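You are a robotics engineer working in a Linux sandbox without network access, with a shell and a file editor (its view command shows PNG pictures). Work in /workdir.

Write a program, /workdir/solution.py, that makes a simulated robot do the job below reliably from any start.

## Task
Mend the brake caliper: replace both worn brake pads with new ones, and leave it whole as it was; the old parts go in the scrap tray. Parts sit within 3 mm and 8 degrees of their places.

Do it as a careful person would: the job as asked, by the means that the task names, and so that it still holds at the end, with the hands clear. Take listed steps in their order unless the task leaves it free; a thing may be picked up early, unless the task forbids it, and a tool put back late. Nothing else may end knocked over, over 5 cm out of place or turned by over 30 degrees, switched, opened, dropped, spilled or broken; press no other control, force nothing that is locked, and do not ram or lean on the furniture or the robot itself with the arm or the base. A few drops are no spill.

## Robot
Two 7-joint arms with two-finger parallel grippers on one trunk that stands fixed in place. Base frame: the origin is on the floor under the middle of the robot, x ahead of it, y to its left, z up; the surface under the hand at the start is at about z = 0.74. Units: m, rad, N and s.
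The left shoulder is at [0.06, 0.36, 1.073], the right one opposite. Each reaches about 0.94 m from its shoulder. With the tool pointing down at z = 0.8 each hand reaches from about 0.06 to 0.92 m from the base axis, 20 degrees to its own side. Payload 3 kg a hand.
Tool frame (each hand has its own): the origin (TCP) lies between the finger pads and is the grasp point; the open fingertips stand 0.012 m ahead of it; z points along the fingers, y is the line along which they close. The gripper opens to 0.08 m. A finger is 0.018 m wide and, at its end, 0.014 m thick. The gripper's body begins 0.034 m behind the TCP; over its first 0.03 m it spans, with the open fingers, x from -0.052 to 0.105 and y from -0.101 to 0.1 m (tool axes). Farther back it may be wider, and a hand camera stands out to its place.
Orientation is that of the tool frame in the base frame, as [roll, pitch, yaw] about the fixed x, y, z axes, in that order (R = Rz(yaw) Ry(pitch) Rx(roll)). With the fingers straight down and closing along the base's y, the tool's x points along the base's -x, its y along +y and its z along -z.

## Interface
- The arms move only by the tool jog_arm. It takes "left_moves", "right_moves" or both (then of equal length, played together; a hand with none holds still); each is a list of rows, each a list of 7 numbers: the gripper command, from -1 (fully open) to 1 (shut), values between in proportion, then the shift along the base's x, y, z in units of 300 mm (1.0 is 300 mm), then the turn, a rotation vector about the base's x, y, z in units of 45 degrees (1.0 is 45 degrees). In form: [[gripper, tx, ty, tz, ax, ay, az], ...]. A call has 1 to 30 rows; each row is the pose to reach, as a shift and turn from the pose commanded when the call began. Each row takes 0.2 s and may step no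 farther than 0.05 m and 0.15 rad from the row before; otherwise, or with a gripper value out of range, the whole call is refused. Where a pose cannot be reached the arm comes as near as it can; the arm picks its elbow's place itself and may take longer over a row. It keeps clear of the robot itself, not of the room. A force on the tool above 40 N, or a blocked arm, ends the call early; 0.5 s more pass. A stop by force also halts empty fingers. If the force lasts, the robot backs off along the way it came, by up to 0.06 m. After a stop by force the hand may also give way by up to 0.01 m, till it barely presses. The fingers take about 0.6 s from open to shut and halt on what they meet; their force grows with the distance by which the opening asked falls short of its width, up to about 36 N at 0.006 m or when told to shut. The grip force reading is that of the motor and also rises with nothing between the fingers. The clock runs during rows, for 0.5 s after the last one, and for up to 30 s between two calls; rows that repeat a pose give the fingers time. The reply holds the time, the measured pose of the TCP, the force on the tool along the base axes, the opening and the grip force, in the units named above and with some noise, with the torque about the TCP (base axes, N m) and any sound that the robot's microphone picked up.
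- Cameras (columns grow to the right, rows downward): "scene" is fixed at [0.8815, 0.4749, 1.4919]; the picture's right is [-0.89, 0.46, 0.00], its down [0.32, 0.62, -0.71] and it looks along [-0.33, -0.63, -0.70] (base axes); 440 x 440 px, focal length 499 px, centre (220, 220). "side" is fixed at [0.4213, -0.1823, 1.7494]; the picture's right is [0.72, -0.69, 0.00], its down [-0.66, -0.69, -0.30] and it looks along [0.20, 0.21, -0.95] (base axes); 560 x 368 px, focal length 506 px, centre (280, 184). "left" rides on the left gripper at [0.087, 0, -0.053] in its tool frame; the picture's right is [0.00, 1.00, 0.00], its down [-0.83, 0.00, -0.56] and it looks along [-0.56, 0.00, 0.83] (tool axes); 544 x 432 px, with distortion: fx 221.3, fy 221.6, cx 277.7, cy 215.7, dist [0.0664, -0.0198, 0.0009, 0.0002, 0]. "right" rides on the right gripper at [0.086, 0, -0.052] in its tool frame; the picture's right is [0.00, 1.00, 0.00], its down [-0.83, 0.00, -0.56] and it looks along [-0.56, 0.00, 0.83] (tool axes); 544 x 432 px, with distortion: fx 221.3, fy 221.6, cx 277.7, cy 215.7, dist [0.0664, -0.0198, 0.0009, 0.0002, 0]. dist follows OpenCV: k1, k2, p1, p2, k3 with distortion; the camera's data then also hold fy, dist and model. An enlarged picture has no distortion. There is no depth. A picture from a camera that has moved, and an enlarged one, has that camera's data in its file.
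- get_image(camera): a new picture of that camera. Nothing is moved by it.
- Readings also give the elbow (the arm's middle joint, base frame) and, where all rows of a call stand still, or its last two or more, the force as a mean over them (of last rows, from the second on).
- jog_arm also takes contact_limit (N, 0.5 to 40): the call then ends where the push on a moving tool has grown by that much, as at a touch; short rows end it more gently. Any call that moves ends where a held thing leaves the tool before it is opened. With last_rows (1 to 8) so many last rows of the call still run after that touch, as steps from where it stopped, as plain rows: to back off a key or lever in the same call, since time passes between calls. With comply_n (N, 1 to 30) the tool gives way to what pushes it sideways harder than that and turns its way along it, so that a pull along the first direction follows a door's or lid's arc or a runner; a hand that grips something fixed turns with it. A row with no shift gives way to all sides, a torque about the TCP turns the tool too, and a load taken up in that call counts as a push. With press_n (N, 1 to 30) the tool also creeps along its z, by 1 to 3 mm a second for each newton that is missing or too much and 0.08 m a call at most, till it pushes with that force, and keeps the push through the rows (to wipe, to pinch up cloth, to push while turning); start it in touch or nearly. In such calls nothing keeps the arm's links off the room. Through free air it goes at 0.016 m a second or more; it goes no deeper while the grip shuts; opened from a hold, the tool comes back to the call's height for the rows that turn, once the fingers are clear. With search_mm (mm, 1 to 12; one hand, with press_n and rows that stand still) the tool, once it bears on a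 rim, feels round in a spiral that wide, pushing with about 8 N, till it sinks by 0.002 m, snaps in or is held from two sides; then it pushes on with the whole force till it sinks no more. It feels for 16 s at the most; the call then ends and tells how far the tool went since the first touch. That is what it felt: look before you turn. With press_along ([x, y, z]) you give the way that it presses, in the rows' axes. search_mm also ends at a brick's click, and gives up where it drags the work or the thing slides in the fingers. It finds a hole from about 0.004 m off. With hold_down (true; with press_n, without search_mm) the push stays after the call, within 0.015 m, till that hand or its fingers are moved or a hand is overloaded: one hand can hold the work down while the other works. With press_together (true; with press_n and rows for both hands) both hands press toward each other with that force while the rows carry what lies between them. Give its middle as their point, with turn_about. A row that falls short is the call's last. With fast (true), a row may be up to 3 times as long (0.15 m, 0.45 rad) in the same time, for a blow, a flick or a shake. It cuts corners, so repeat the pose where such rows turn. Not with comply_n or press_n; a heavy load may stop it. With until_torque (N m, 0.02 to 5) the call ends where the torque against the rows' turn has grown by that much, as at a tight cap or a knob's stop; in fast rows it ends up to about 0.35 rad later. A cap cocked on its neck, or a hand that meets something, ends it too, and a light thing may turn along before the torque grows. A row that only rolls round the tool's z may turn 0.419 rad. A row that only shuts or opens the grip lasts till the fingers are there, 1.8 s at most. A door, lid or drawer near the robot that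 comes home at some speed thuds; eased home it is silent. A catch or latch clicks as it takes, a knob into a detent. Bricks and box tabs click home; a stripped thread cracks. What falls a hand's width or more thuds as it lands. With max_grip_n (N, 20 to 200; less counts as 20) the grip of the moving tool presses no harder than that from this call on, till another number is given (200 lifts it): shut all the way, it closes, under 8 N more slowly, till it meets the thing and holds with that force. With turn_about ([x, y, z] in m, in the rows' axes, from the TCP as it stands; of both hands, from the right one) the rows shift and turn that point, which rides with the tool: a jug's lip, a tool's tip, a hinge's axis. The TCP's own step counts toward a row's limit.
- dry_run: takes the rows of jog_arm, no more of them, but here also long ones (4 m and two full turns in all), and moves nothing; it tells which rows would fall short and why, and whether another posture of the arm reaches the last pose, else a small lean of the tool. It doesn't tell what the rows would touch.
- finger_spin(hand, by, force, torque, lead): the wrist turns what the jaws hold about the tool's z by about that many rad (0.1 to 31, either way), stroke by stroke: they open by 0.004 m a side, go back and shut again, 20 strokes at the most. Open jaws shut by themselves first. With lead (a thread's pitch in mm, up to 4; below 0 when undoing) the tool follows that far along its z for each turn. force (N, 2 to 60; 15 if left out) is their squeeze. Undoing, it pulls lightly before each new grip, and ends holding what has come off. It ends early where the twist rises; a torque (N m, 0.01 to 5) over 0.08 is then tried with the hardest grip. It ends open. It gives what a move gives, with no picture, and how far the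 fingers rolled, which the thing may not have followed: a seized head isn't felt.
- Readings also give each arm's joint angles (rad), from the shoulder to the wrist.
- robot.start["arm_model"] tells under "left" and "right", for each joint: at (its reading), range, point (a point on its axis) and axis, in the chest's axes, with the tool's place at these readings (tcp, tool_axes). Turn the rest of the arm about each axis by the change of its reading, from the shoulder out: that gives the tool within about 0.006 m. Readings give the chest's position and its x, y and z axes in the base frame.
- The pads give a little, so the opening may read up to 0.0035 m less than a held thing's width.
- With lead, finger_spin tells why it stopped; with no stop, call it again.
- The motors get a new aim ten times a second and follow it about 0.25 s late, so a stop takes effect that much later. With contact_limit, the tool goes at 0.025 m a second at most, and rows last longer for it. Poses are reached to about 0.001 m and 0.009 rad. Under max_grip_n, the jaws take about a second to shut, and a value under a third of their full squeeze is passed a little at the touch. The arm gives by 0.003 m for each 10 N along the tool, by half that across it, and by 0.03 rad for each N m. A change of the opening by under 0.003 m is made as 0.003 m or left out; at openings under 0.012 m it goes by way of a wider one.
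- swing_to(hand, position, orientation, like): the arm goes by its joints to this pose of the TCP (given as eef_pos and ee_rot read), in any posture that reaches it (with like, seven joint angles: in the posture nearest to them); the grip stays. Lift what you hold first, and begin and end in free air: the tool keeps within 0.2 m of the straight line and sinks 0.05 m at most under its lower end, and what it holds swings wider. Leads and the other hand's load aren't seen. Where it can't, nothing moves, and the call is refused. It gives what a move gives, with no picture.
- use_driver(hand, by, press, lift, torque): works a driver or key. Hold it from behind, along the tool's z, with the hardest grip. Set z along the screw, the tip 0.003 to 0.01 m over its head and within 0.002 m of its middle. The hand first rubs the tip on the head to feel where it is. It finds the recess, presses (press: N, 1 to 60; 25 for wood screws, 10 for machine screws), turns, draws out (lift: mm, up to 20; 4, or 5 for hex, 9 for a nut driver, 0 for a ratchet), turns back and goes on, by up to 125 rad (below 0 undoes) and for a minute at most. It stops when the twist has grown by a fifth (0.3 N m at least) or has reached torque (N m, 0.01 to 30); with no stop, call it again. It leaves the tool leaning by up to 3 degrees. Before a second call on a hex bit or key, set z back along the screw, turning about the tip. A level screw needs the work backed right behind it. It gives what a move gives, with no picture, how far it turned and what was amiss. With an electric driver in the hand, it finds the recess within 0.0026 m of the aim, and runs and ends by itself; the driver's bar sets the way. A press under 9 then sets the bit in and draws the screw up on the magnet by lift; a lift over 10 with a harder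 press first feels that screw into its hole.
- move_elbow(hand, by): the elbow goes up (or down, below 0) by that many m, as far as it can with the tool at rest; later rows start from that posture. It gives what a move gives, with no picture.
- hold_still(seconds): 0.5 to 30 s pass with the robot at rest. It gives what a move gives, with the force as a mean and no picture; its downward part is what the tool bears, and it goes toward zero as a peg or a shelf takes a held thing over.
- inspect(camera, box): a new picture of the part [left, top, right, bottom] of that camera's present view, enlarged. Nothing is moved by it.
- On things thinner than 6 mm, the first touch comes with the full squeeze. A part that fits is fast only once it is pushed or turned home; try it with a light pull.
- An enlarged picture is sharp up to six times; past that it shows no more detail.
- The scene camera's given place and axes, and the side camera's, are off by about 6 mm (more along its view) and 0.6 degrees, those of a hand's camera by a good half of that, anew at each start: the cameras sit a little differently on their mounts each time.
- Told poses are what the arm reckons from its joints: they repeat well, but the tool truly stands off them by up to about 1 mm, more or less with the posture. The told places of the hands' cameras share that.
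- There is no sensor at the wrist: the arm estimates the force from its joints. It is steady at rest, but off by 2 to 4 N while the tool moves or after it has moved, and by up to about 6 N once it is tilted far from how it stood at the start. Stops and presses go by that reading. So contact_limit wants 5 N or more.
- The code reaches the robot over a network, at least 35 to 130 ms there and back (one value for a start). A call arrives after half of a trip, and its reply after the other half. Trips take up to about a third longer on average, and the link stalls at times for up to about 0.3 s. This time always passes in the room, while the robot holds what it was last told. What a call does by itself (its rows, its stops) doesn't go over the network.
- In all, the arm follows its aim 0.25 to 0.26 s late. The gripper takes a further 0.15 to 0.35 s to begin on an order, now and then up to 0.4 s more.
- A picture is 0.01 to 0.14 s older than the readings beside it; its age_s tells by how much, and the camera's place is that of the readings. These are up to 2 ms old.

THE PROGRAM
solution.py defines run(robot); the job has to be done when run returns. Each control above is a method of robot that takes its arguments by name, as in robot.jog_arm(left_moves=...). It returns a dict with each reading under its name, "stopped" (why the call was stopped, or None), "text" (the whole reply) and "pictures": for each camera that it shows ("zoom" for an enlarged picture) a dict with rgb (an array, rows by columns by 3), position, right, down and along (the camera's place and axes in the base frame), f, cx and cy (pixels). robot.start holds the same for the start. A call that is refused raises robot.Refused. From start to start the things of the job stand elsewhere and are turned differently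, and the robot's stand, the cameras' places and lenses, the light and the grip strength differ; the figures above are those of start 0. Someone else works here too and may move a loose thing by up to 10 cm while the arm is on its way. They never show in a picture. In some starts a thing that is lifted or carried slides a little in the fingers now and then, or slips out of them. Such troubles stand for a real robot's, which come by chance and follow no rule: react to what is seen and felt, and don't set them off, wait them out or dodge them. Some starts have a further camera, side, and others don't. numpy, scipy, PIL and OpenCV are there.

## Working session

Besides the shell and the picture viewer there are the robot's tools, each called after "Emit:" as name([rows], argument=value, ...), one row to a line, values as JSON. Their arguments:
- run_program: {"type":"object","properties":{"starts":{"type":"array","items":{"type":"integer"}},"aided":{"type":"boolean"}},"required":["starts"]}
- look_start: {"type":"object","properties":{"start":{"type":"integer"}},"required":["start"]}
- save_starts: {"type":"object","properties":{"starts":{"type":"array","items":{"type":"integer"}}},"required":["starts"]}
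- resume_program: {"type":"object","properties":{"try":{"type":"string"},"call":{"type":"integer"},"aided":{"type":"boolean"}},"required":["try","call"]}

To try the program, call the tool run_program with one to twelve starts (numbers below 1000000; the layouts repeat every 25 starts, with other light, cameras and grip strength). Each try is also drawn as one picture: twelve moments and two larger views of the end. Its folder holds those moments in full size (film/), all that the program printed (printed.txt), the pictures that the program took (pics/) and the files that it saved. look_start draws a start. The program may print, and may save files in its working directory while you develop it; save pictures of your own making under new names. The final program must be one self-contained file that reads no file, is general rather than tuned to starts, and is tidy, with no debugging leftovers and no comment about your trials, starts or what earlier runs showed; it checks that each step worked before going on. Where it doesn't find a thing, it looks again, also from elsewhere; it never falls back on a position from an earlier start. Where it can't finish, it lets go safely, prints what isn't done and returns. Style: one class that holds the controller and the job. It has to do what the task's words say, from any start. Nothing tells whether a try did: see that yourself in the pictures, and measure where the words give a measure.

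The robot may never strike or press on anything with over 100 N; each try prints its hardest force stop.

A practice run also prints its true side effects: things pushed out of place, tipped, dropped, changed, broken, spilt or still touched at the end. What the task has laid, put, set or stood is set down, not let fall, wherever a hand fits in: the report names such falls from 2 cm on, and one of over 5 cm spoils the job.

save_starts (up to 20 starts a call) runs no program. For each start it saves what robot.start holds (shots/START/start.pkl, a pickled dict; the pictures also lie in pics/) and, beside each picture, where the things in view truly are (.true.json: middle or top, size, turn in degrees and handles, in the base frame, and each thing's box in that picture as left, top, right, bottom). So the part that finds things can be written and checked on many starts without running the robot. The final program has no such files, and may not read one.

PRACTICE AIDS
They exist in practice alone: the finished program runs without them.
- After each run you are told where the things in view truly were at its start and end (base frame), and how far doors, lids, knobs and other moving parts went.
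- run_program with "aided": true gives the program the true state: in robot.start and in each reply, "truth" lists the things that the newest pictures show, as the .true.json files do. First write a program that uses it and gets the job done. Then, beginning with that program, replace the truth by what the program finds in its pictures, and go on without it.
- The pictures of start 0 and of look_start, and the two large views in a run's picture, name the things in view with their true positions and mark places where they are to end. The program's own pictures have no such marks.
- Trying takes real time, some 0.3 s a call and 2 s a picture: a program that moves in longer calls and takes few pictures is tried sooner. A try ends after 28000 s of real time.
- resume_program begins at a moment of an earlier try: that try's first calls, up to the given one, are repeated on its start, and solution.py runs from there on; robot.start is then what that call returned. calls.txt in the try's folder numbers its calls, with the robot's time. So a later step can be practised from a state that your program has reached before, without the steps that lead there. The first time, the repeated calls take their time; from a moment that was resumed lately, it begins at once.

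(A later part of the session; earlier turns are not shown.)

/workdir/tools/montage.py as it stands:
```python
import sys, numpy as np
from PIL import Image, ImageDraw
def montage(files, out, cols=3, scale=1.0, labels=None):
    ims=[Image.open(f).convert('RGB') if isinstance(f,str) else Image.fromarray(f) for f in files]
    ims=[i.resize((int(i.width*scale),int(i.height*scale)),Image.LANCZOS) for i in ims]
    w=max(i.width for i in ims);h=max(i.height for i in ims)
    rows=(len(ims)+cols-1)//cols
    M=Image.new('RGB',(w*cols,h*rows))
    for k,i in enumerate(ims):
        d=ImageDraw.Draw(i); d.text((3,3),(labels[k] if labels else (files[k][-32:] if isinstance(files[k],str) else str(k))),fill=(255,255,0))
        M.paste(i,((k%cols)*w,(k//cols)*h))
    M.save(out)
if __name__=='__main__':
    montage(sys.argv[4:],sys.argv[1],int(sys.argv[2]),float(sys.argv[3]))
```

View /workdir/pics/m.png

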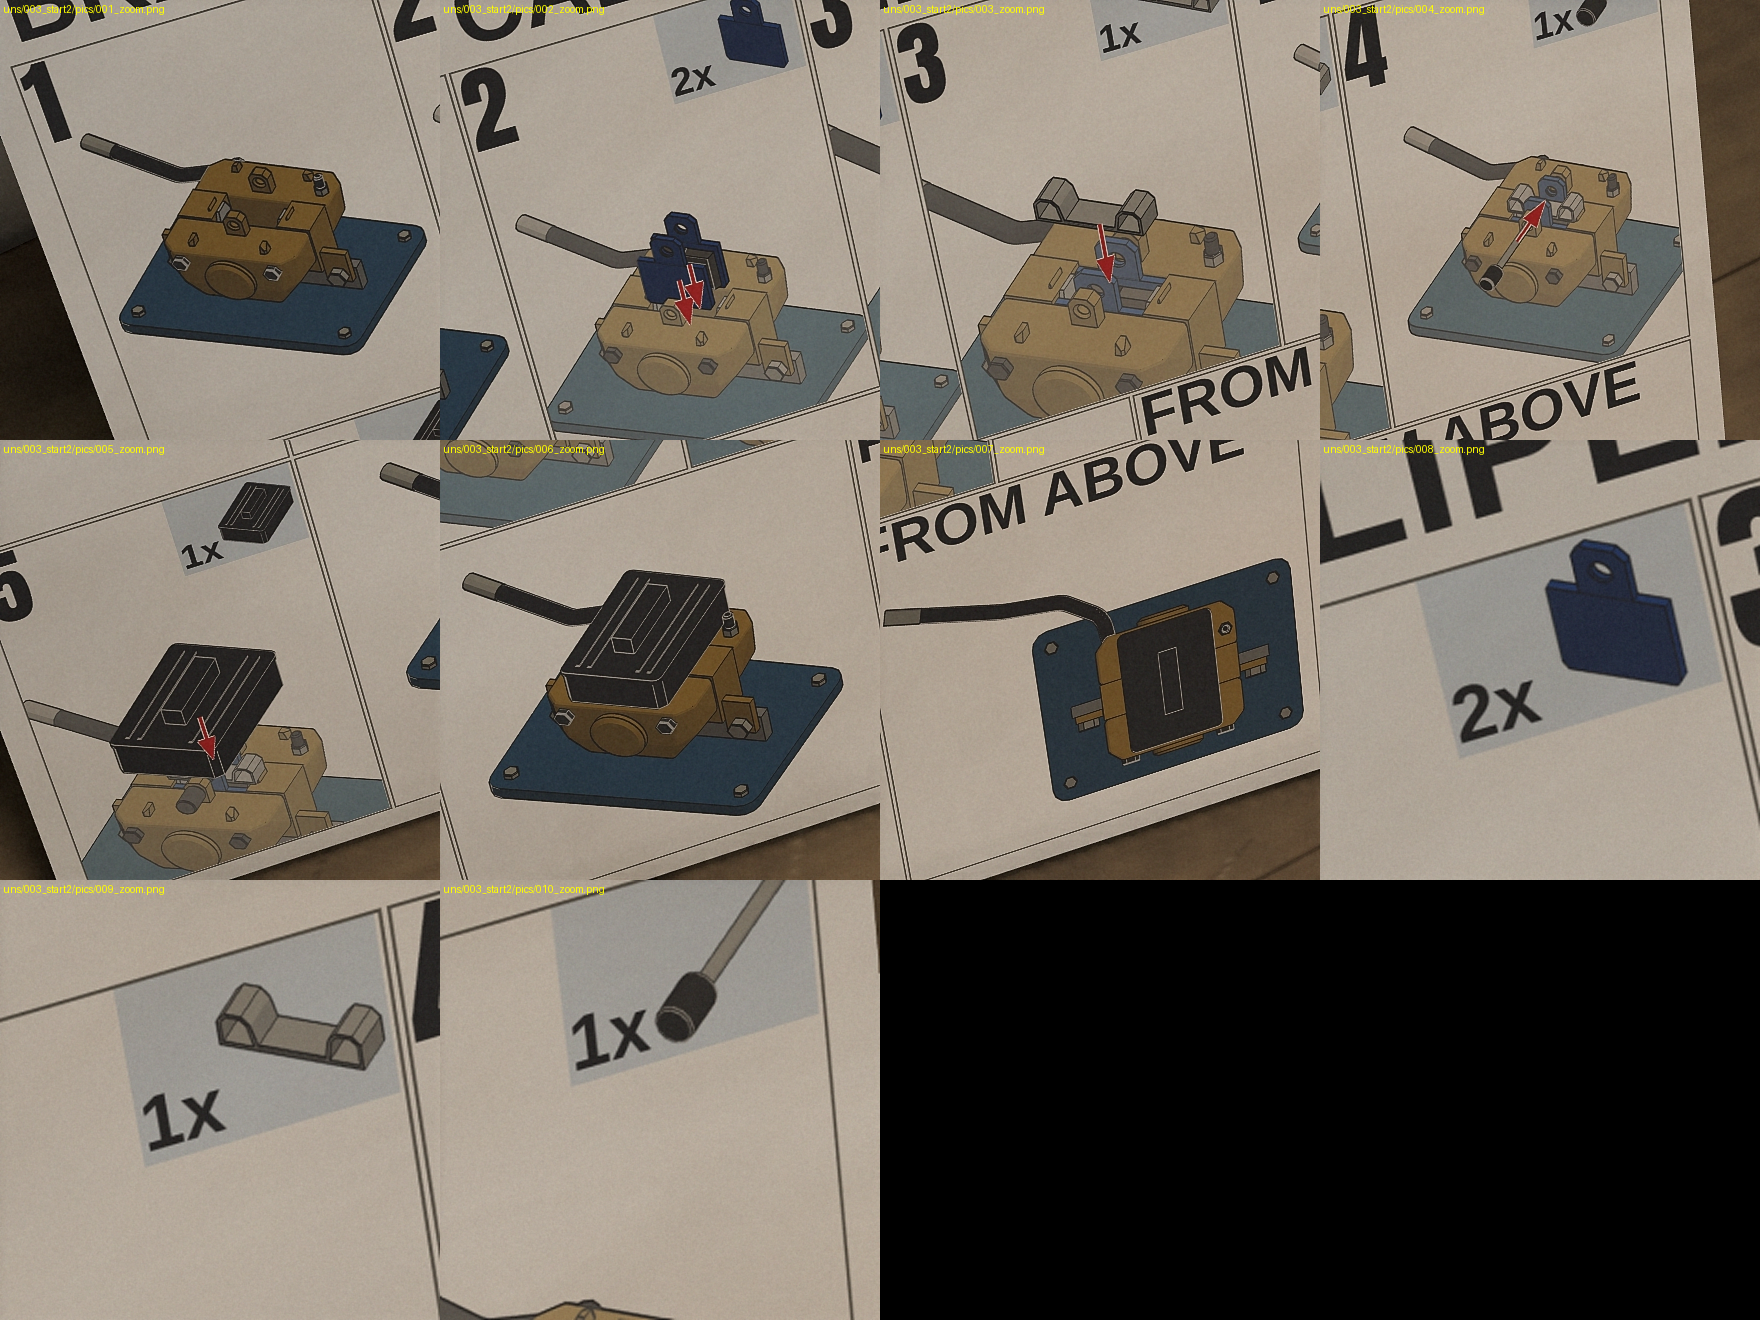

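```bash
mkdir -p /workdir/dev && cd /workdir && cat > dev/base.py <<'EOF'
import numpy as np, cv2, pickle, os, time
from scipy.spatial.transform import Rotation as Rot
np.set_printoptions(precision=4, suppress=True, linewidth=200)
DOWN = np.diag([-1.0, 1.0, -1.0])
def rz(d): return Rot.from_euler('z', d, degrees=True).as_matrix()
def ry(d): return Rot.from_euler('y', d, degrees=True).as_matrix()
def rx(d): return Rot.from_euler('x', d, degrees=True).as_matrix()
class Ctl:
    def __init__(s, robot):
        s.robot = robot; s.last = robot.start; s.cmd = {}; s.grip = {}
        s.n = 0
        for h in ('left', 'right'):
            s.cmd[h] = s.pose(h)
            s.grip[h] = -1.0 if s.last[h+'_finger_force'] < 3 and s.last[h+'_grip_width'] > .078 else (1.0 if s.last[h+'_finger_force'] > 8 else 1-s.last[h+'_grip_width']/.04)
    def pose(s, h):
        return np.array(s.last[h+'_eef_pos']), Rot.from_euler('xyz', s.last[h+'_ee_rot']).as_matrix()
    def show(s, h, tag=''):
        r = s.last
        print(tag, h, 't', r['clock'], 'p', r[h+'_eef_pos'], 'r', r[h+'_ee_rot'], 'F', r[h+'_contact_force'], 'M', r[h+'_moment'], 'w', r[h+'_grip_width'], 'g', r[h+'_finger_force'], 'STOP' if r['stopped'] else '', r['stopped'] or '', 'cmd-meas', (s.cmd[h][0]-s.pose(h)[0])*1000)
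        extra = [l for l in r['text'].split('\n') if not l.startswith(('left_', 'right_', 'clock', 'chest'))]
        if extra: print('    ', extra)
    def move(s, h, p=None, R=None, width=None, step=0.04, hold=0, tag='', **kw):
        p0, R0 = s.cmd[h]
        p = p0 if p is None else np.array(p, float); R = R0 if R is None else R
        if width is not None: s.grip[h] = float(np.clip(1 - width/0.04, -1, 1))
        d = p - p0; w = Rot.from_matrix(R @ R0.T).as_rotvec()
        n = max(1, int(np.ceil(max(np.linalg.norm(d)/step, np.linalg.norm(w)/0.13))))
        if n + hold > 30:
            s.move(h, p0 + d/2, Rot.from_rotvec(w/2).as_matrix() @ R0, step=step, tag=tag, **kw)
            if s.last['stopped']: return s.last
            return s.move(h, p, R, step=step, hold=hold, tag=tag, **kw)
        rows = [[s.grip[h], *(d*k/n/0.3), *(w*k/n/(np.pi/4))] for k in list(range(1, n+1)) + [n]*hold]
        s.last = s.robot.jog_arm(**{h+'_moves': [[float(x) for x in r] for r in rows]}, **kw)
        s.cmd[h] = (p, R)
        s.show(h, tag)
        if s.last['stopped']: s.cmd[h] = s.pose(h)
        return s.last
    def settle(s, h, p, R=None, n=2):
        for i in range(n):
            pm, Rm = s.pose(h)
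            e = np.array(p) - pm
            Rn = None if R is None else R @ Rm.T @ s.cmd[h][1]
            s.move(h, s.cmd[h][0] + e, Rn, tag='settle')
    def pic(s, cam):
        return s.robot.get_image(camera=cam)['pictures'][cam]
    def zoom_at(s, cam, pic, X, half):
        u, v = project(pic, np.array(X))
        H, W = pic['rgb'].shape[:2]
        hh = half*H/W
        u = np.clip(u, half, W-half); v = np.clip(v, hh, H-hh)
        return s.robot.inspect(camera=cam, box=[float(u-half), float(v-hh), float(u+half), float(v+hh)])['pictures']['zoom']
def project(pic, X):
    d = np.asarray(X) - np.array(pic['position'])
    z = d @ np.array(pic['along']); x = d @ np.array(pic['right'])/z; y = d @ np.array(pic['down'])/z
    if 'dist' in pic:
        k1, k2, p1, p2, k3 = pic['dist']; r2 = x*x+y*y; g = 1+k1*r2+k2*r2**2+k3*r2**3
        x, y = x*g+2*p1*x*y+p2*(r2+2*x*x), y*g+p1*(r2+2*y*y)+2*p2*x*y
    return np.stack([pic['f']*x+pic['cx'], pic.get('fy', pic['f'])*y+pic['cy']], -1)
EOF
cat > solution.py <<'EOF'
import sys, os
sys.path.insert(0, '/workdir/dev')
from base import *
def run(robot):
    print(os.getcwd())
    c = Ctl(robot)
    C = np.array([0.655, -0.06, 0.81])
    c.move('left', [0.5, 0.3, 1.06], DOWN)
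    c.move('right', C + [0, 0, 0.12], DOWN)
    print(c.last['text']); print(c.last.keys(), c.last['pictures'].keys())
    p = c.pic('right'); c.zoom_at('right', p, C, 90)
    c.move('right', C + [0, 0, 0.06])
    c.settle('right', C + [0, 0, 0.06], DOWN)
    p = c.pic('right')
    c.move('right', C + [0, 0, 0.018], step=0.01, contact_limit=8)
    c.move('right', width=0, max_grip_n=25)
    p = c.pic('right')
    for k in range(4):
        c.move('right', C + [0, 0, 0.018+0.002*(k+1)])
    c.move('right', C + [0, 0, 0.09], step=0.01)
    c.move('right', C + [-0.15, -0.1, 0.09])
    c.move('right', C + [-0.15, -0.1, 0.018-0.07], step=0.02, contact_limit=8)
    c.move('right', width=0.08)
    c.move('right', C + [-0.15, -0.1, 0.09])
    c.move('right', C + [0, 0, 0.06])
    p = c.pic('right'); c.zoom_at('right', p, C, 90)
    print(robot.get_image(camera='right')['truth'])
EOF
```

```text
(no output)
```

Emit:
run_program(starts=[0], aided=true)

```text
start 0: the program ran to its end; ended at 30 s after 24 calls; force stops 0; side effects: none; picture: runs/004_start0/film.png
truly, at the start (base frame, m): new brake pad middle [0.629, 0.209, 0.776], turned -90.0 degrees; new brake pad middle [0.629, 0.141, 0.776], turned -90.0 degrees; dust cover middle [0.655, -0.06, 0.828], turned -90.0 degrees; scrap tray top [0.645, -0.325, 0.744], turned -90.0 degrees; scrap tray middle [0.645, -0.325, 0.754], turned -90.0 degrees
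truly, at the end (base frame, m): new brake pad middle [0.629, 0.209, 0.776], turned -90.0 degrees; new brake pad middle [0.629, 0.141, 0.776], turned -90.0 degrees; pad spring middle [0.655, -0.06, 0.816], turned -90.0 degrees; pad pin middle [0.649, -0.06, 0.819], turned -90.0 degrees; dust cover middle [0.505, -0.161, 0.758], turned -90.0 degrees; worn brake pad middle [0.646, -0.06, 0.8], turned -90.0 degrees; worn brake pad middle [0.664, -0.06, 0.8], turned 90.0 degrees; scrap tray top [0.645, -0.325, 0.744], turned -90.0 degrees; leaflet middle [0.916, -0.025, 0.873], turned -83.0 degrees; scrap tray middle [0.645, -0.325, 0.754], turned -90.0 degrees
"]
 right t 18.6 p [0.5056, -0.1594, 0.8998] r [3.141, 0.0, 3.135] F [-0.4, 1.1, -1.1] M [-0.15, -0.08, -0.16] w 0.0617 g 21.4   cmd-meas [-0.6 -0.6  0.2]
     ["right joints allow a turn about the tool's z of: [1.571, -4.189]"]
 right t 25.7 p [0.5052, -0.1604, 0.7574] r [3.14, 0.0, 3.135] F [0.2, -0.5, -1.0] M [0.03, -0.23, 0.16] w 0.0617 g 21.4   cmd-meas [-0.2  0.4  0.6]
     ["right joints allow a turn about the tool's z of: [2.443, -4.887]"]
 right t 26.9 p [0.5052, -0.1604, 0.7574] r [3.14, 0.0, 3.135] F [0.2, -0.5, -0.7] M [0.01, -0.23, 0.17] w 0.0798 g 0.1   cmd-meas [-0.2  0.4  0.6]
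     ["right joints allow a turn about the tool's z of: [2.443, -4.887]"]
 right t 28.3 p [0.5046, -0.1603, 0.8991] r [3.14, 0.001, 3.135] F [0.0, 0.1, -2.2] M [0.03, -0.04, -0.12] w 0.0798 g 0.1   cmd-meas [0.4 0.3 0.9]
     ["right joints allow a turn about the tool's z of: [1.571, -4.189]"]
 right t 29.9 p [0.655, -0.0599, 0.87] r [-3.14, -0.002, 3.135] F [-0.2, 0.6, -0.4] M [-0.05, 0.04, -0.08] w 0.0798 g 0.1   cmd-meas [ 0.  -0.1  0. ]
     ["right joints allow a turn about the tool's z of: [2.094, -4.712]"]
[{'name': 'new brake pad', 'centre': [0.629, 0.209, 0.776], 'size': [0.044, 0.009, 0.057], 'yaw': -90.0, 'tilt': 3, 'foot_top_z': [0.748, 0.805]}, {'name': 'new brake pad', 'centre': [0.629, 0.141, 0.776], 'size': [0.044, 0.009, 0.057], 'yaw': -90.0, 'tilt': 3, 'foot_top_z': [0.748, 0.805]}, {'name': 'pad spring', 'centre': [0.655, -0.06, 0.816], 'size': [0.052, 0.013, 0.013], 'yaw': -90.0, 'tilt': 0, 'foot_top_z': [0.81, 0.823]}, {'name': 'pad pin', 'centre': [0.649, -0.06, 0.819], 'size': [0.012, 0.012, 0.063], 'yaw': -90.0, 'tilt': 90, 'foot_top_z': [0.813, 0.825]}, {'name': 'dust cover', 'centre': [0.505, -0.161, 0.758], 'size': [0.062, 0.084, 0.036], 'yaw': -90.0, 'tilt': 0, 'foot_top_z': [0.74, 0.776]}, {'name': 'worn brake pad', 'centre': [0.646, -0.06, 0.8], 'size': [0.044, 0.005, 0.057], 'yaw': -90.0, 'tilt': 0, 'foot_top_z': [0.772, 0.829]}, {'name': 'worn brake pad', 'centre': [0.664, -0.06, 0.8], 'size': [0.044, 0.005, 0.057], 'yaw': 90.0, 'tilt': 0, 'foot_top_z': [0.772, 0.829]}, {'name': 'scrap tray', 'top': [0.645, -0.325, 0.744], 'size': [0.164, 0.124], 'yaw': -90.0}, {'name': 'leaflet', 'centre': [0.916, -0.025, 0.873], 'size': [0.42, 0.193, 0.265], 'yaw': -83.0, 'tilt': 0, 'foot_top_z': [0.74, 1.005]}, {'name': 'scrap tray', 'centre': [0.645, -0.325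, 0.754], 'size': [0.17, 0.13, 0.028], 'yaw': -90.0, 'tilt': 0, 'foot_top_z': [0.74, 0.768]}]
```

```bash
cd /workdir && cat runs/004_start0/printed.txt | cut -c1-260; ls runs/004_start0/pics; cat runs/004_start0/calls.txt; python3 tools/montage.py pics/m.png 3 1.0 $(ls runs/004_start0/pics/*.png | grep -v 000_)
```

```text
/workdir/runs/004_start0
 left t 1.2 p [0.4994, 0.2993, 1.0598] r [-3.138, 0.0, 3.142] F [0.3, 0.4, -0.3] M [0.06, -0.09, -0.05] w 0.0799 g 0.0   cmd-meas [0.6 0.7 0.2]
     ["left joints allow a turn about the tool's z of: [4.538, -2.094]"]
 right t 3.6 p [0.655, -0.06, 0.9295] r [-3.14, -0.002, 3.141] F [-0.3, -0.6, -1.7] M [0.07, -0.06, 0.08] w 0.0799 g 0.0   cmd-meas [0.  0.  0.5]
     ["right joints allow a turn about the tool's z of: [1.745, -4.538]"]
clock: 3.6
left_eef_pos: [0.4993, 0.2997, 1.0597]
left_ee_rot: [-3.141, 0.0, -3.141]
left_contact_force: [0.0, 0.9, 0.9]
left_moment: [-0.07, -0.1, -0.05]
left_grip_width: 0.0799
left_finger_force: 0.1
left_joint angles: [0.164, -0.298, -0.028, 2.424, -0.01, 1.016, 0.145]
left_elbow: [0.0469, 0.3641, 1.399]
right_eef_pos: [0.655, -0.06, 0.9295]
right_ee_rot: [-3.14, -0.002, 3.141]
right_contact_force: [-0.3, -0.6, -1.7]
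right_moment: [0.07, -0.06, 0.08]
right_grip_width: 0.0799
right_finger_force: 0.0
right_joint angles: [0.264, 0.52, 0.234, 1.726, -0.147, 0.915, 0.557]
right_elbow: [0.274, -0.283, 1.3068]
right joints allow a turn about the tool's z of: [1.745, -4.538]
chest position: [-0.0, -0.0003, 1.0732]
chest axes: [[1.0, 0.0, 0.0001], [0.0, 1.0, 0.0001], [-0.0001, -0.0001, 1.0]]
dict_keys(['stopped', 'text', 'clock', 'left_eef_pos', 'left_ee_rot', 'left_contact_force', 'left_moment', 'left_grip_width', 'left_finger_force', 'left_joint angles', 'left_elbow', 'right_eef_pos', 'right_ee_rot', 'right_contact_force', 'right_moment', 'right
 right t 4.8 p [0.6551, -0.0599, 0.8703] r [3.141, 0.0, -3.14] F [-1.0, 0.5, -0.3] M [-0.12, -0.04, -0.16] w 0.0799 g 0.0   cmd-meas [-0.1 -0.1 -0.3]
     ["right joints allow a turn about the tool's z of: [2.094, -4.712]"]
settle right t 5.6 p [0.6552, -0.0601, 0.8693] r [3.141, 0.0, -3.14] F [0.0, 0.3, -0.6] M [-0.08, 0.15, -0.05] w 0.0799 g 0.0   cmd-meas [-0.3  0.   0.4]
     ["right joints allow a turn about the tool's z of: [2.094, -4.712]"]
settle right t 6.4 p [0.655, -0.0601, 0.8703] r [3.141, 0.0, -3.14] F [0.1, 0.5, 0.1] M [-0.17, 0.09, 0.02] w 0.0799 g 0.0   cmd-meas [-0.3  0.1  0.1]
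     ["right joints allow a turn about the tool's z of: [2.094, -4.712]"]
 right t 8.8 p [0.6553, -0.06, 0.828] r [3.141, 0.0, -3.14] F [0.1, 0.8, -0.9] M [-0.11, -0.12, 0.03] w 0.0799 g 0.0   cmd-meas [-0.3  0.   0. ]
     ["right joints allow a turn about the tool's z of: [2.094, -4.712]"]
 right t 11.0 p [0.6544, -0.06, 0.8276] r [3.14, 0.0, 3.135] F [-0.7, 1.6, -1.1] M [-0.13, -0.2, -0.05] w 0.0617 g 21.9   cmd-meas [0.6 0.  0.4]
     ["right joints allow a turn about the tool's z of: [2.094, -4.712]", 'heard: pop']
 right t 11.9 p [0.6548, -0.0597, 0.8295] r [3.14, 0.0, 3.135] F [0.7, 1.4, -0.9] M [-0.15, -0.02, -0.18] w 0.0617 g 21.8   cmd-meas [ 0.2 -0.3  0.5]
     ["right joints allow a turn about the tool's z of: [2.094, -4.712]"]
 right t 12.7 p [0.6546, -0.0598, 0.8313] r [3.14, 0.0, 3.135] F [-0.9, 0.6, -1.9] M [-0.26, -0.09, -0.15] w 0.0617 g 21.8   cmd-meas [ 0.4 -0.2  0.7]
     ["right joints allow a turn about the tool's z of: [2.094, -4.712]"]
 right t 13.5 p [0.6547, -0.0596, 0.8338] r [3.14, 0.0, 3.135] F [-0.7, 0.1, -1.7] M [-0.15, -0.11, -0.16] w 0.0617 g 21.9   cmd-meas [ 0.3 -0.4  0.2]
     ["right joints allow a turn about the tool's z of: [2.094, -4.712]"]
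 right t 14.3 p [0.6547, -0.0597, 0.8363] r [3.14, 0.0, 3.135] F [-0.6, -0.3, -1.4] M [-0.18, 0.01, -0.27] w 0.0617 g 21.5   cmd-meas [ 0.3 -0.3 -0.3]
     ["right joints allow a turn about the tool's z of: [2.094, -4.712]"]
 right t 16.3 p [0.6549, -0.0602, 0.8998] r [3.14, 0.0, 3.135] F [-0.3, -0.3, -2.3] M [0.01, -0.17, -0.15] w 0.0617 g 21.1   cmd-meas [0.1 0.2 0.2]
     ["right joints allow a turn about the tool's z of: [2.094, -4.712]"]
 right t 18.6 p [0.5056, -0.1594, 0.8998] r [3.141, 0.0, 3.135] F [-0.4, 1.1, -1.1] M [-0.15, -0.08, -0.16] w 0.0617 g 21.4   cmd-meas [-0.6 -0.6  0.2]
     ["right joints allow a turn about the tool's z of: [1.571, -4.189]"]
 right t 25.7 p [0.5052, -0.1604, 0.7574] r [3.14, 0.0, 3.135] F [0.2, -0.5, -1.0] M [0.03, -0.23, 0.16] w 0.0617 g 21.4   cmd-meas [-0.2  0.4  0.6]
     ["right joints allow a turn about the tool's z of: [2.443, -4.887]"]
 right t 26.9 p [0.5052, -0.1604, 0.7574] r [3.14, 0.0, 3.135] F [0.2, -0.5, -0.7] M [0.01, -0.23, 0.17] w 0.0798 g 0.1   cmd-meas [-0.2  0.4  0.6]
     ["right joints allow a turn about the tool's z of: [2.443, -4.887]"]
 right t 28.3 p [0.5046, -0.1603, 0.8991] r [3.14, 0.001, 3.135] F [0.0, 0.1, -2.2] M [0.03, -0.04, -0.12] w 0.0798 g 0.1   cmd-meas [0.4 0.3 0.9]
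     ["right joints allow a turn about the tool's z of: [1.571, -4.189]"]
 right t 29.9 p [0.655, -0.0599, 0.87] r [-3.14, -0.002, 3.135] F [-0.2, 0.6, -0.4] M [-0.05, 0.04, -0.08] w 0.0798 g 0.1   cmd-meas [ 0.  -0.1  0. ]
     ["right joints allow a turn about the tool's z of: [2.094, -4.712]"]
[{'name': 'new brake pad', 'centre': [0.629, 0.209, 0.776], 'size': [0.044, 0.009, 0.057], 'yaw': -90.0, 'tilt': 3, 'foot_top_z': [0.748, 0.805]}, {'name': 'new brake pad', 'centre': [0.629, 0.141, 0.776], 'size': [0.044, 0.009, 0.057], 'yaw': -90.0, 'tilt': 3
000_left.json
000_left.png
000_right.json
000_right.png
000_scene.json
000_scene.png
000_side.json
000_side.png
003_right.json
003_right.png
004_zoom.json
004_zoom.png
009_right.json
009_right.png
013_right.json
013_right.png
026_right.json
026_right.png
027_zoom.json
027_zoom.png
028_right.json
028_right.png
1 1.2 s jog_arm
2 3.6 s jog_arm
3 3.7 s get_image
4 3.8 s inspect
5 4.8 s jog_arm
6 5.6 s jog_arm
7 6.4 s jog_arm
8 6.5 s get_image
9 8.8 s jog_arm
10 11.0 s jog_arm
11 11.1 s get_image
12 11.9 s jog_arm
13 12.7 s jog_arm
14 13.5 s jog_arm
15 14.3 s jog_arm
16 16.3 s jog_arm
17 18.6 s jog_arm
18 25.7 s jog_arm
19 26.9 s jog_arm
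20 28.3 s jog_arm
21 29.9 s jog_arm
22 30.0 s get_image
23 30.1 s inspect
24 30.2 s get_image
```

View /workdir/pics/m.png

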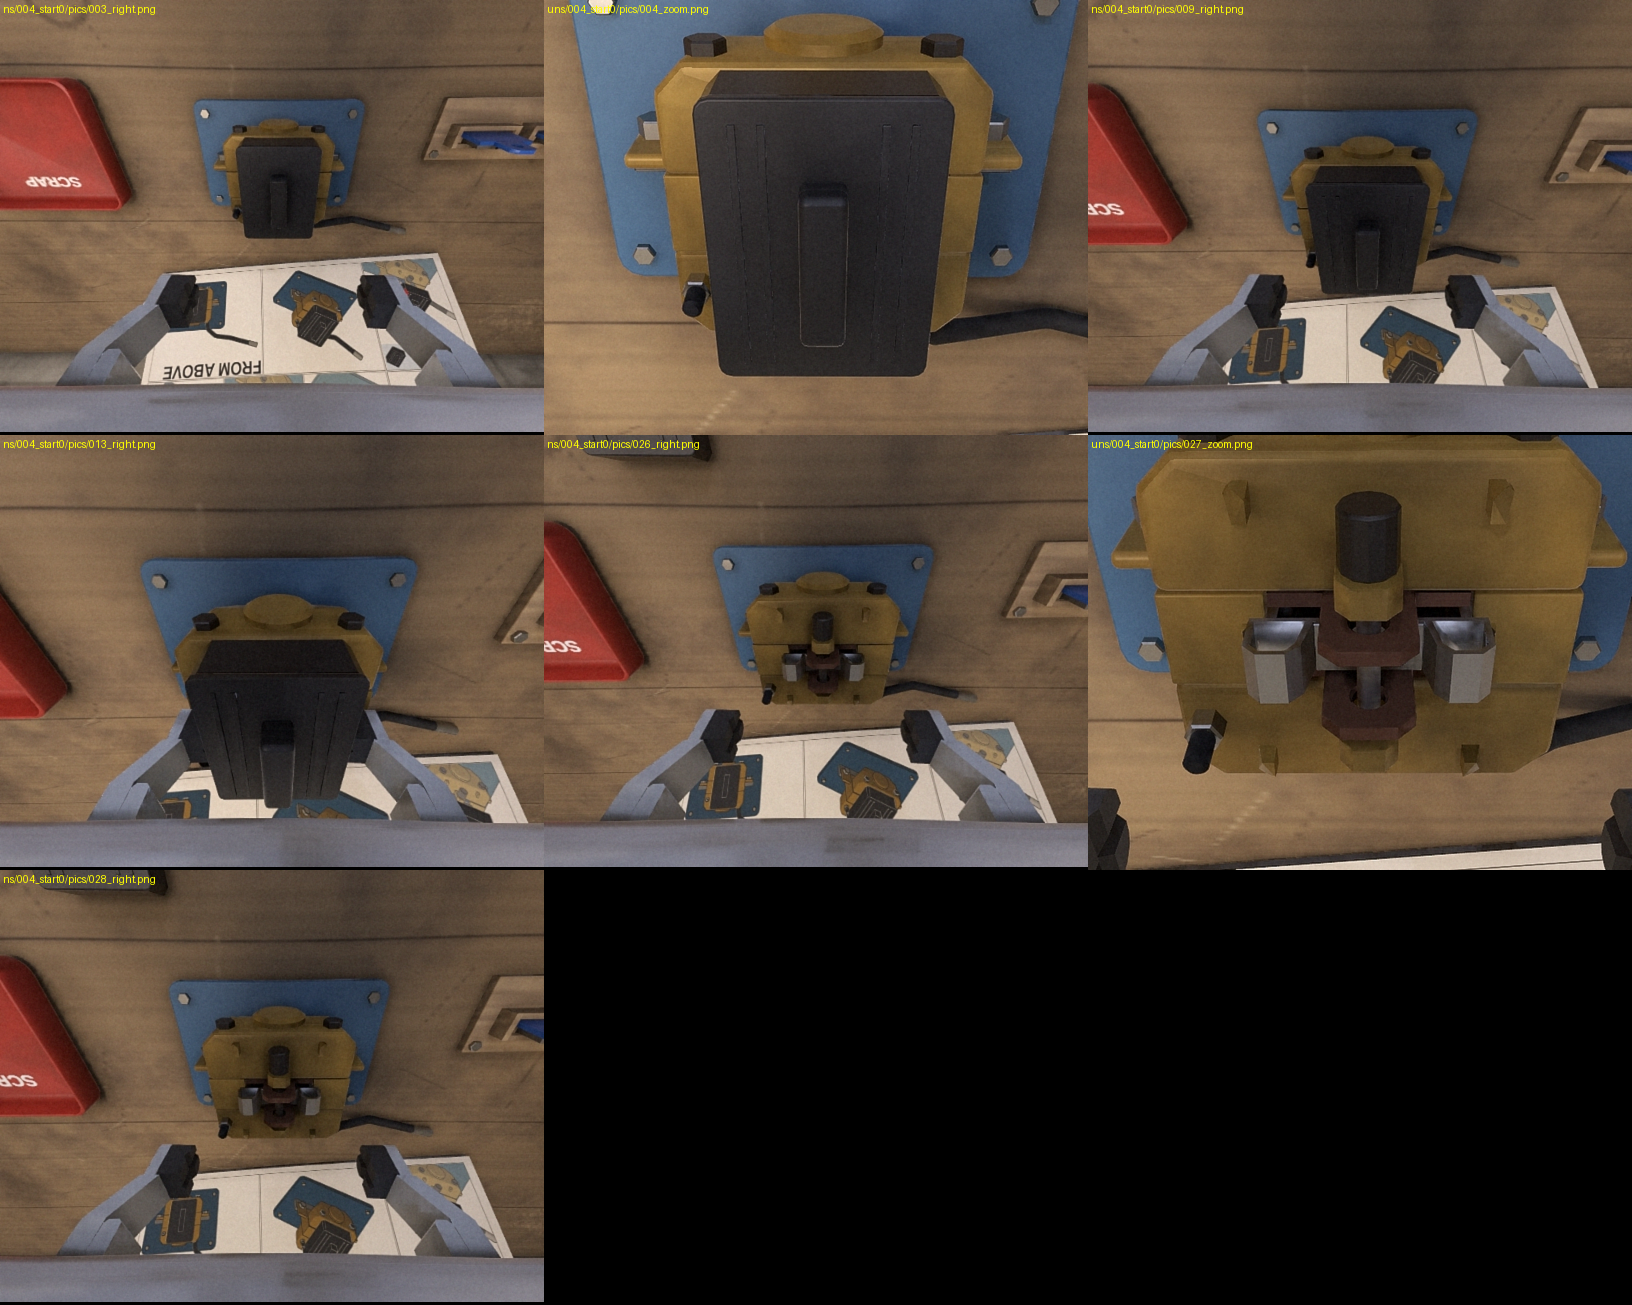

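```bash
cd /workdir && python3 - <<'EOF'
import re
s=open('dev/base.py').read()
s=s.replace("if not l.startswith(('left_', 'right_', 'clock', 'chest'))]","if not l.startswith(('left_', 'right_', 'clock', 'chest', 'left joints allow', 'right joints allow'))]")
s+='''
def truth(r, names=None):
    for t in r.get('truth', []):
        if 'centre' in t and t['name'] not in ('leaflet', 'scrap tray') and (names is None or any(n in t['name'] for n in names)):
            print('      T', t['name'], t['centre'], t['size'], 'yaw', t['yaw'], 'tilt', t['tilt'], t['foot_top_z'])
def view(c, h, X, yaw, pitch=0, back=0.0, up=0.06, half=70):
    R = rz(yaw) @ ry(pitch) @ DOWN
    p = np.array(X) + rz(yaw) @ np.array([-back, 0, up])
    c.move(h, p, R)
    pic = c.pic(h)
    return pic, c.zoom_at(h, pic, X, half)
'''
open('dev/base.py','w').write(s)
EOF
cat > solution.py <<'EOF'
import sys, os
sys.path.insert(0, '/workdir/dev')
from base import *
def run(robot):
    c = Ctl(robot)
    C = np.array([0.655, -0.06, 0.81])
    view(c, 'right', C, 0, 0, -0.06, 0.06, half=120)
    view(c, 'right', C, 0, 0, 0.02, 0.04, half=70)
    view(c, 'right', C, 45, 0, 0.0, 0.045, half=80)
    view(c, 'right', C, 90, 0, 0.0, 0.045, half=80)
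    view(c, 'right', C, 90, 0, -0.06, 0.06, half=120)
    view(c, 'right', C, 90, -20, 0.07, 0.0, half=70)
    c.move('right', C+[0,-0.07,0.08])
    view(c, 'right', C, 0, 0, 0.07, 0.08, half=70)
    view(c, 'right', C, 0, -20, 0.08, 0.005, half=70)
    c.move('right', C+[-0.08,0,0.08])
    view(c, 'right', C, -45, 0, 0.0, 0.045, half=80)
    view(c, 'right', C, 0, 0, 0.0, 0.06, half=80)
EOF
```

```text
(no output)
```

Emit:
resume_program(try="runs/004_start0", call=21, aided=true)

```text
start 0: the program ran to its end; ended at 51 s after 32 calls; force stops 1, the hardest at 40 N; side effects: none; picture: runs/005_start0/film.png
truly, at the start (base frame, m): new brake pad middle [0.629, 0.209, 0.776], turned -90.0 degrees; new brake pad middle [0.629, 0.141, 0.776], turned -90.0 degrees; dust cover middle [0.655, -0.06, 0.828], turned -90.0 degrees; scrap tray top [0.645, -0.325, 0.744], turned -90.0 degrees; scrap tray middle [0.645, -0.325, 0.754], turned -90.0 degrees
truly, at the end (base frame, m): new brake pad middle [0.629, 0.209, 0.776], turned -90.0 degrees; new brake pad middle [0.629, 0.141, 0.776], turned -90.0 degrees; pad spring middle [0.655, -0.06, 0.816], turned -90.0 degrees; pad pin middle [0.649, -0.06, 0.819], turned -90.0 degrees; dust cover middle [0.505, -0.161, 0.758], turned -90.0 degrees; worn brake pad middle [0.646, -0.06, 0.8], turned -90.0 degrees; worn brake pad middle [0.664, -0.06, 0.8], turned 90.0 degrees; scrap tray top [0.645, -0.325, 0.744], turned -90.0 degrees; leaflet middle [0.916, -0.025, 0.873], turned -83.0 degrees; scrap tray middle [0.645, -0.325, 0.754], turned -90.0 degrees
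 right t 30.9 p [0.7149, -0.0599, 0.8703] r [3.14, -0.002, -3.138] F [-1.6, 1.2, -1.0] M [-0.28, -0.36, -0.18] w 0.0798 g 0.0   cmd-meas [ 0.1 -0.1 -0.3]
 right t 32.3 p [0.6354, -0.0607, 0.8499] r [3.14, 0.003, -3.14] F [-0.8, 0.5, -0.7] M [0.1, -0.12, -0.03] w 0.0798 g 0.0   cmd-meas [-0.4  0.7  0.1]
 right t 34.7 p [0.6547, -0.0595, 0.8547] r [3.142, 0.005, -2.353] F [-0.7, -0.1, -1.9] M [-0.15, -0.1, -0.11] w 0.0798 g 0.1   cmd-meas [ 0.3 -0.5  0.3]
 right t 36.9 p [0.655, -0.0596, 0.8551] r [3.14, 0.002, -1.566] F [-0.3, 0.4, -0.8] M [-0.15, 0.01, -0.04] w 0.0798 g 0.1   cmd-meas [ 0.  -0.4 -0.1]
 right t 38.1 p [0.6554, -0.0006, 0.8693] r [3.139, 0.0, -1.571] F [-0.9, -0.3, -0.6] M [-0.09, -0.09, -0.31] w 0.0798 g 0.1   cmd-meas [-0.4  0.6  0.7]
 right t 39.8 p [0.6548, -0.1021, 0.8228] r [-3.137, 0.278, -1.557] F [-0.8, 0.8, 1.0] M [0.03, 0.14, -0.15] w 0.0798 g 0.0 STOP stopped in row 4 (right hand): the force on the tool passed its limit at 40 N (the readings are from after the stop); the commanded pose is now the measured one cmd-meas [  0.2 -27.9 -12.8]
     ['stops so far: 1, the hardest at 40 N', 'stopped in row 4 (right hand): the force on the tool passed its limit at 40 N (the readings are from after the stop); the commanded pose is now the measured one']
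 right t 40.9 p [0.6552, -0.1304, 0.8895] r [-3.134, 0.278, -1.559] F [0.3, 1.6, -0.7] M [-0.14, 0.18, -0.13] w 0.0798 g 0.0   cmd-meas [-0.2  0.4  0.5]
     ['stops so far: 1, the hardest at 40 N']
 right t 44.1 p [0.5849, -0.0598, 0.8895] r [-3.133, -0.004, 3.131] F [0.1, 0.1, -1.2] M [-0.02, -0.05, -0.02] w 0.0798 g 0.1   cmd-meas [ 0.1 -0.2  0.5]
     ['stops so far: 1, the hardest at 40 N']
 right t 45.5 p [0.5755, -0.0602, 0.815] r [3.137, 0.346, 3.129] F [-0.9, 0.5, -1.4] M [0.01, 0.12, -0.15] w 0.0798 g 0.1   cmd-meas [-0.5  0.2  0. ]
     ['stops so far: 1, the hardest at 40 N']
 right t 46.7 p [0.5744, -0.0604, 0.8898] r [-3.138, 0.344, 3.137] F [-1.1, 0.9, -0.7] M [0.08, -0.02, -0.19] w 0.0798 g 0.2   cmd-meas [0.6 0.4 0.2]
     ['stops so far: 1, the hardest at 40 N']
 right t 48.7 p [0.6545, -0.0597, 0.8554] r [-3.136, -0.003, 2.351] F [0.1, 0.6, -0.4] M [-0.17, 0.08, -0.15] w 0.0798 g 0.1   cmd-meas [ 0.5 -0.3 -0.4]
     ['stops so far: 1, the hardest at 40 N']
 right t 50.9 p [0.6552, -0.061, 0.8703] r [-3.137, -0.003, 3.138] F [0.4, 0.8, -1.3] M [-0.04, -0.05, -0.12] w 0.0798 g 0.0   cmd-meas [-0.2  1.  -0.3]
     ['stops so far: 1, the hardest at 40 N']
```

```bash
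cd /workdir && python3 tools/montage.py pics/m.png 3 1.1 $(ls runs/005_start0/pics/*zoom.png | tail -10 | head -9); ls runs/005_start0/pics/*zoom.png
```

```text
runs/005_start0/pics/030_zoom.png
runs/005_start0/pics/033_zoom.png
runs/005_start0/pics/036_zoom.png
runs/005_start0/pics/040_zoom.png
runs/005_start0/pics/043_zoom.png
runs/005_start0/pics/046_zoom.png
runs/005_start0/pics/051_zoom.png
runs/005_start0/pics/054_zoom.png
runs/005_start0/pics/058_zoom.png
runs/005_start0/pics/062_zoom.png
```

View /workdir/pics/m.png

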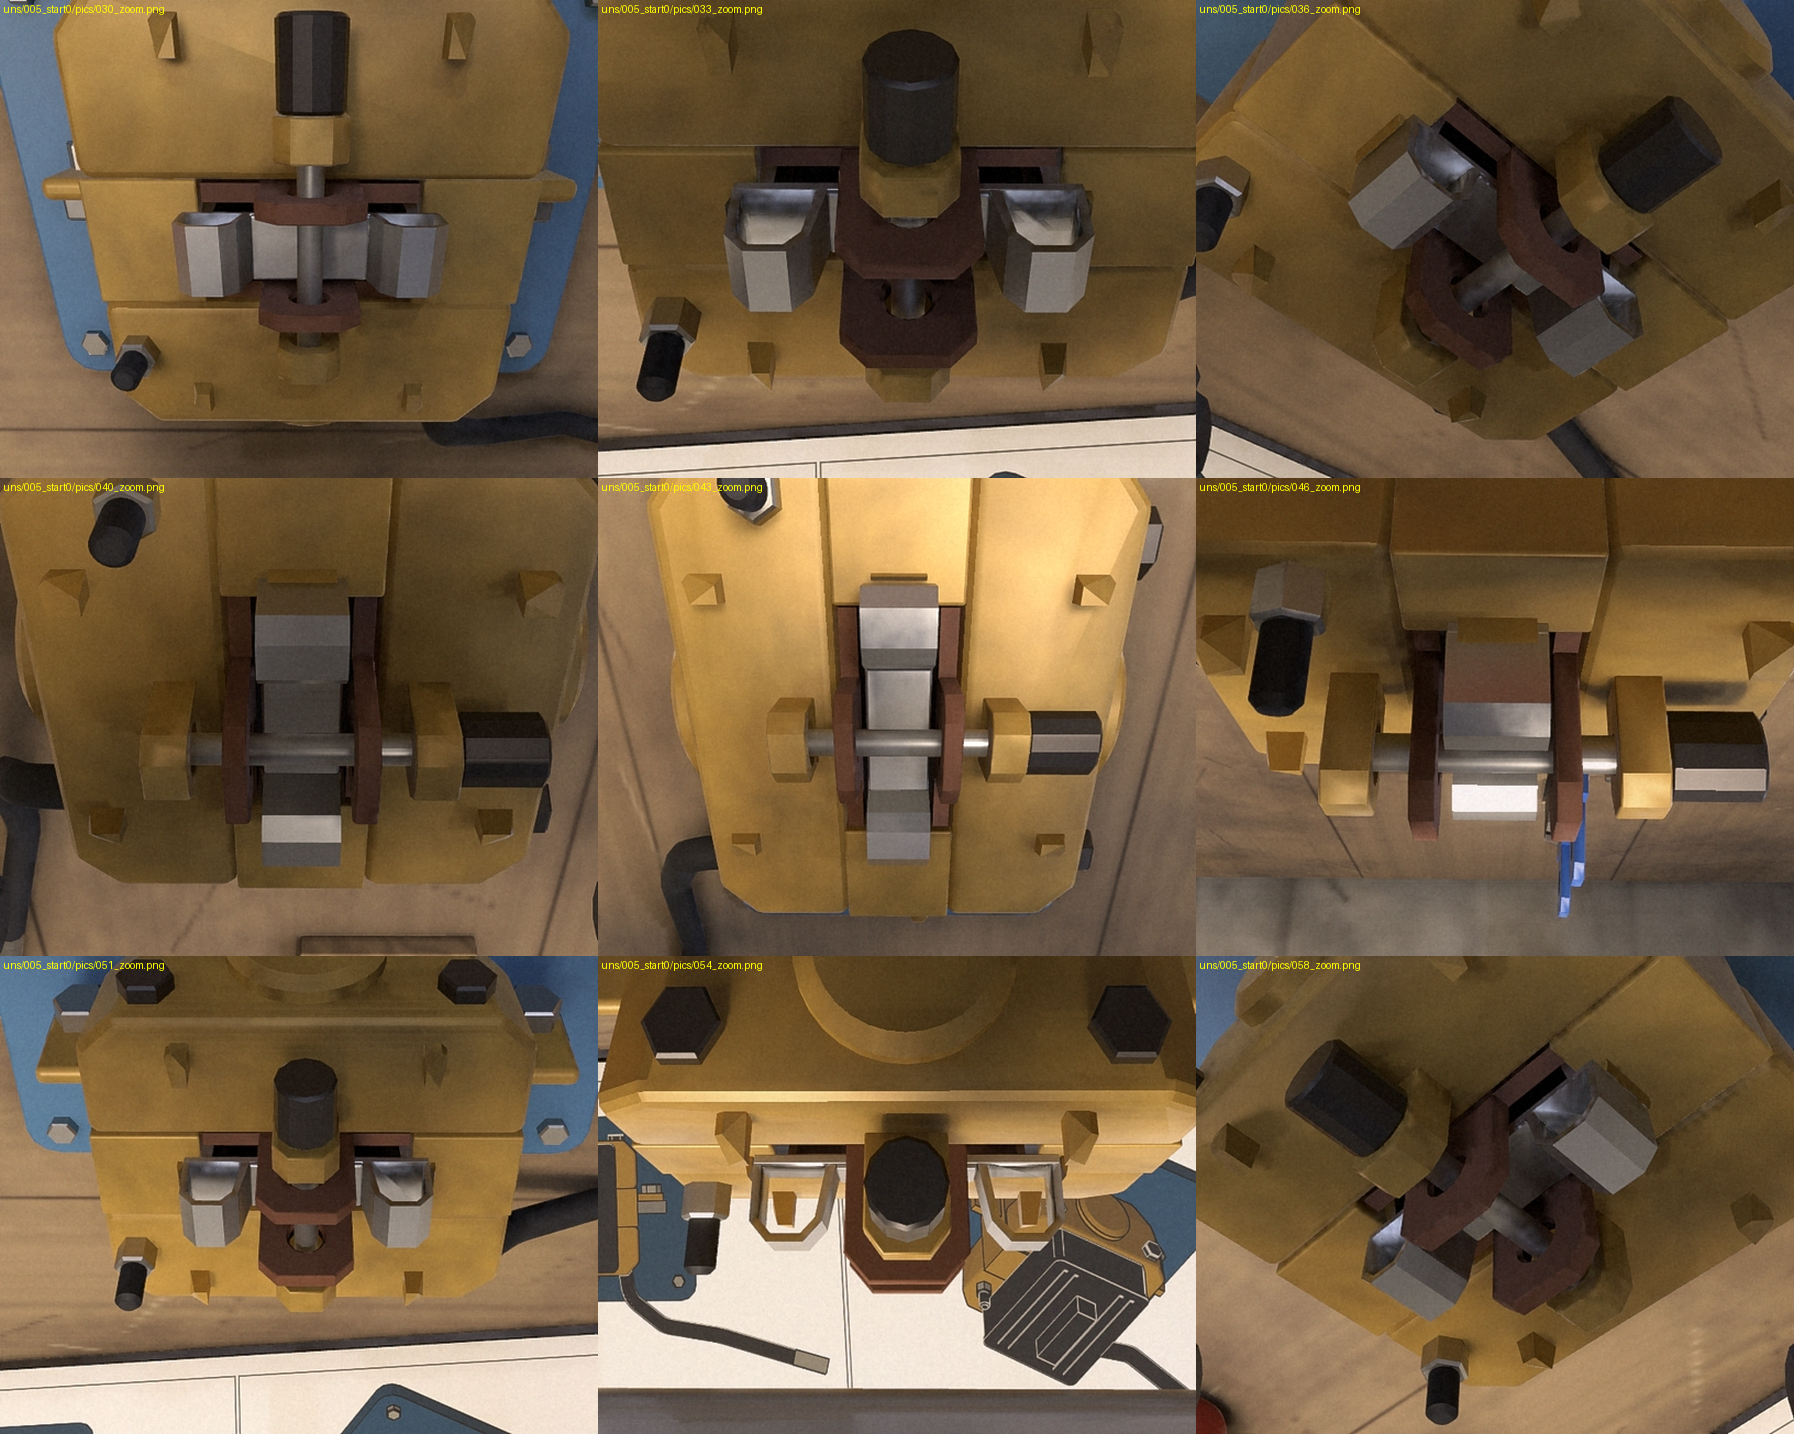

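```bash
cd /workdir && cat > solution.py <<'EOF'
import sys, os
sys.path.insert(0, '/workdir/dev')
from base import *
def run(robot):
    c = Ctl(robot)
    C = np.array([0.655, -0.06, 0.81])
    h = 'right'
    def look(X=C, half=80):
        r = robot.get_image(camera=h); truth(r, ['pin', 'spring', 'worn'])
        c.zoom_at(h, r['pictures'][h], X, half)
    c.move(h, C + [-0.0345, 0, 0.04], DOWN, width=0.017)
    c.settle(h, C + [-0.0345, 0, 0.04], DOWN, 1)
    look()
    c.move(h, C + [-0.0345, 0, 0.015], step=0.005, contact_limit=8)
    look()
    c.move(h, width=0, max_grip_n=200, tag='grip')
    look()
    for dx in (0.001, 0.002, 0.004, 0.007, 0.015, 0.03, 0.045):
        c.move(h, C + [-0.0345-dx, 0, 0.015], step=0.003, hold=2, tag='pull')
    look()
    c.move(h, C + [-0.0345-0.06, 0, 0.015], step=0.003, hold=2, tag='pull')
    look(C + [-0.06, 0, 0.009])
    c.move(h, C + [-0.15, 0.03, 0.015])
    c.move(h, C + [-0.15, 0.03, -0.05])
    c.move(h, C + [-0.15, 0.03, -0.0575], step=0.002, contact_limit=6)
    look(C + [-0.13, 0.03, -0.064])
    c.move(h, width=0.025)
    look(C + [-0.13, 0.03, -0.064])
    c.move(h, C + [-0.15, 0.03, 0.05])
    c.move(h, C + [0, 0, 0.05], width=0.066)
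    c.move(h, C + [0, 0, 0.016], step=0.005, contact_limit=8)
    look()
    c.move(h, width=0, max_grip_n=20, tag='grip')
    look()
    for dz in (0.002, 0.004, 0.008, 0.035):
        c.move(h, C + [0, 0, 0.016+dz], step=0.004, hold=2, tag='lift')
    look(C + [0, 0, 0.04])
    c.move(h, C + [-0.1, 0.1, 0.05])
    c.move(h, C + [-0.1, 0.1, -0.045])
    c.move(h, C + [-0.1, 0.1, -0.0545], step=0.002, contact_limit=6)
    c.move(h, width=0.066)
    look(C + [-0.1, 0.1, -0.064])
    c.move(h, C + [-0.1, 0.1, 0.05])
    c.move(h, C + [0, 0, 0.05], width=0.034)
    look()
EOF
```

```text
(no output)
```

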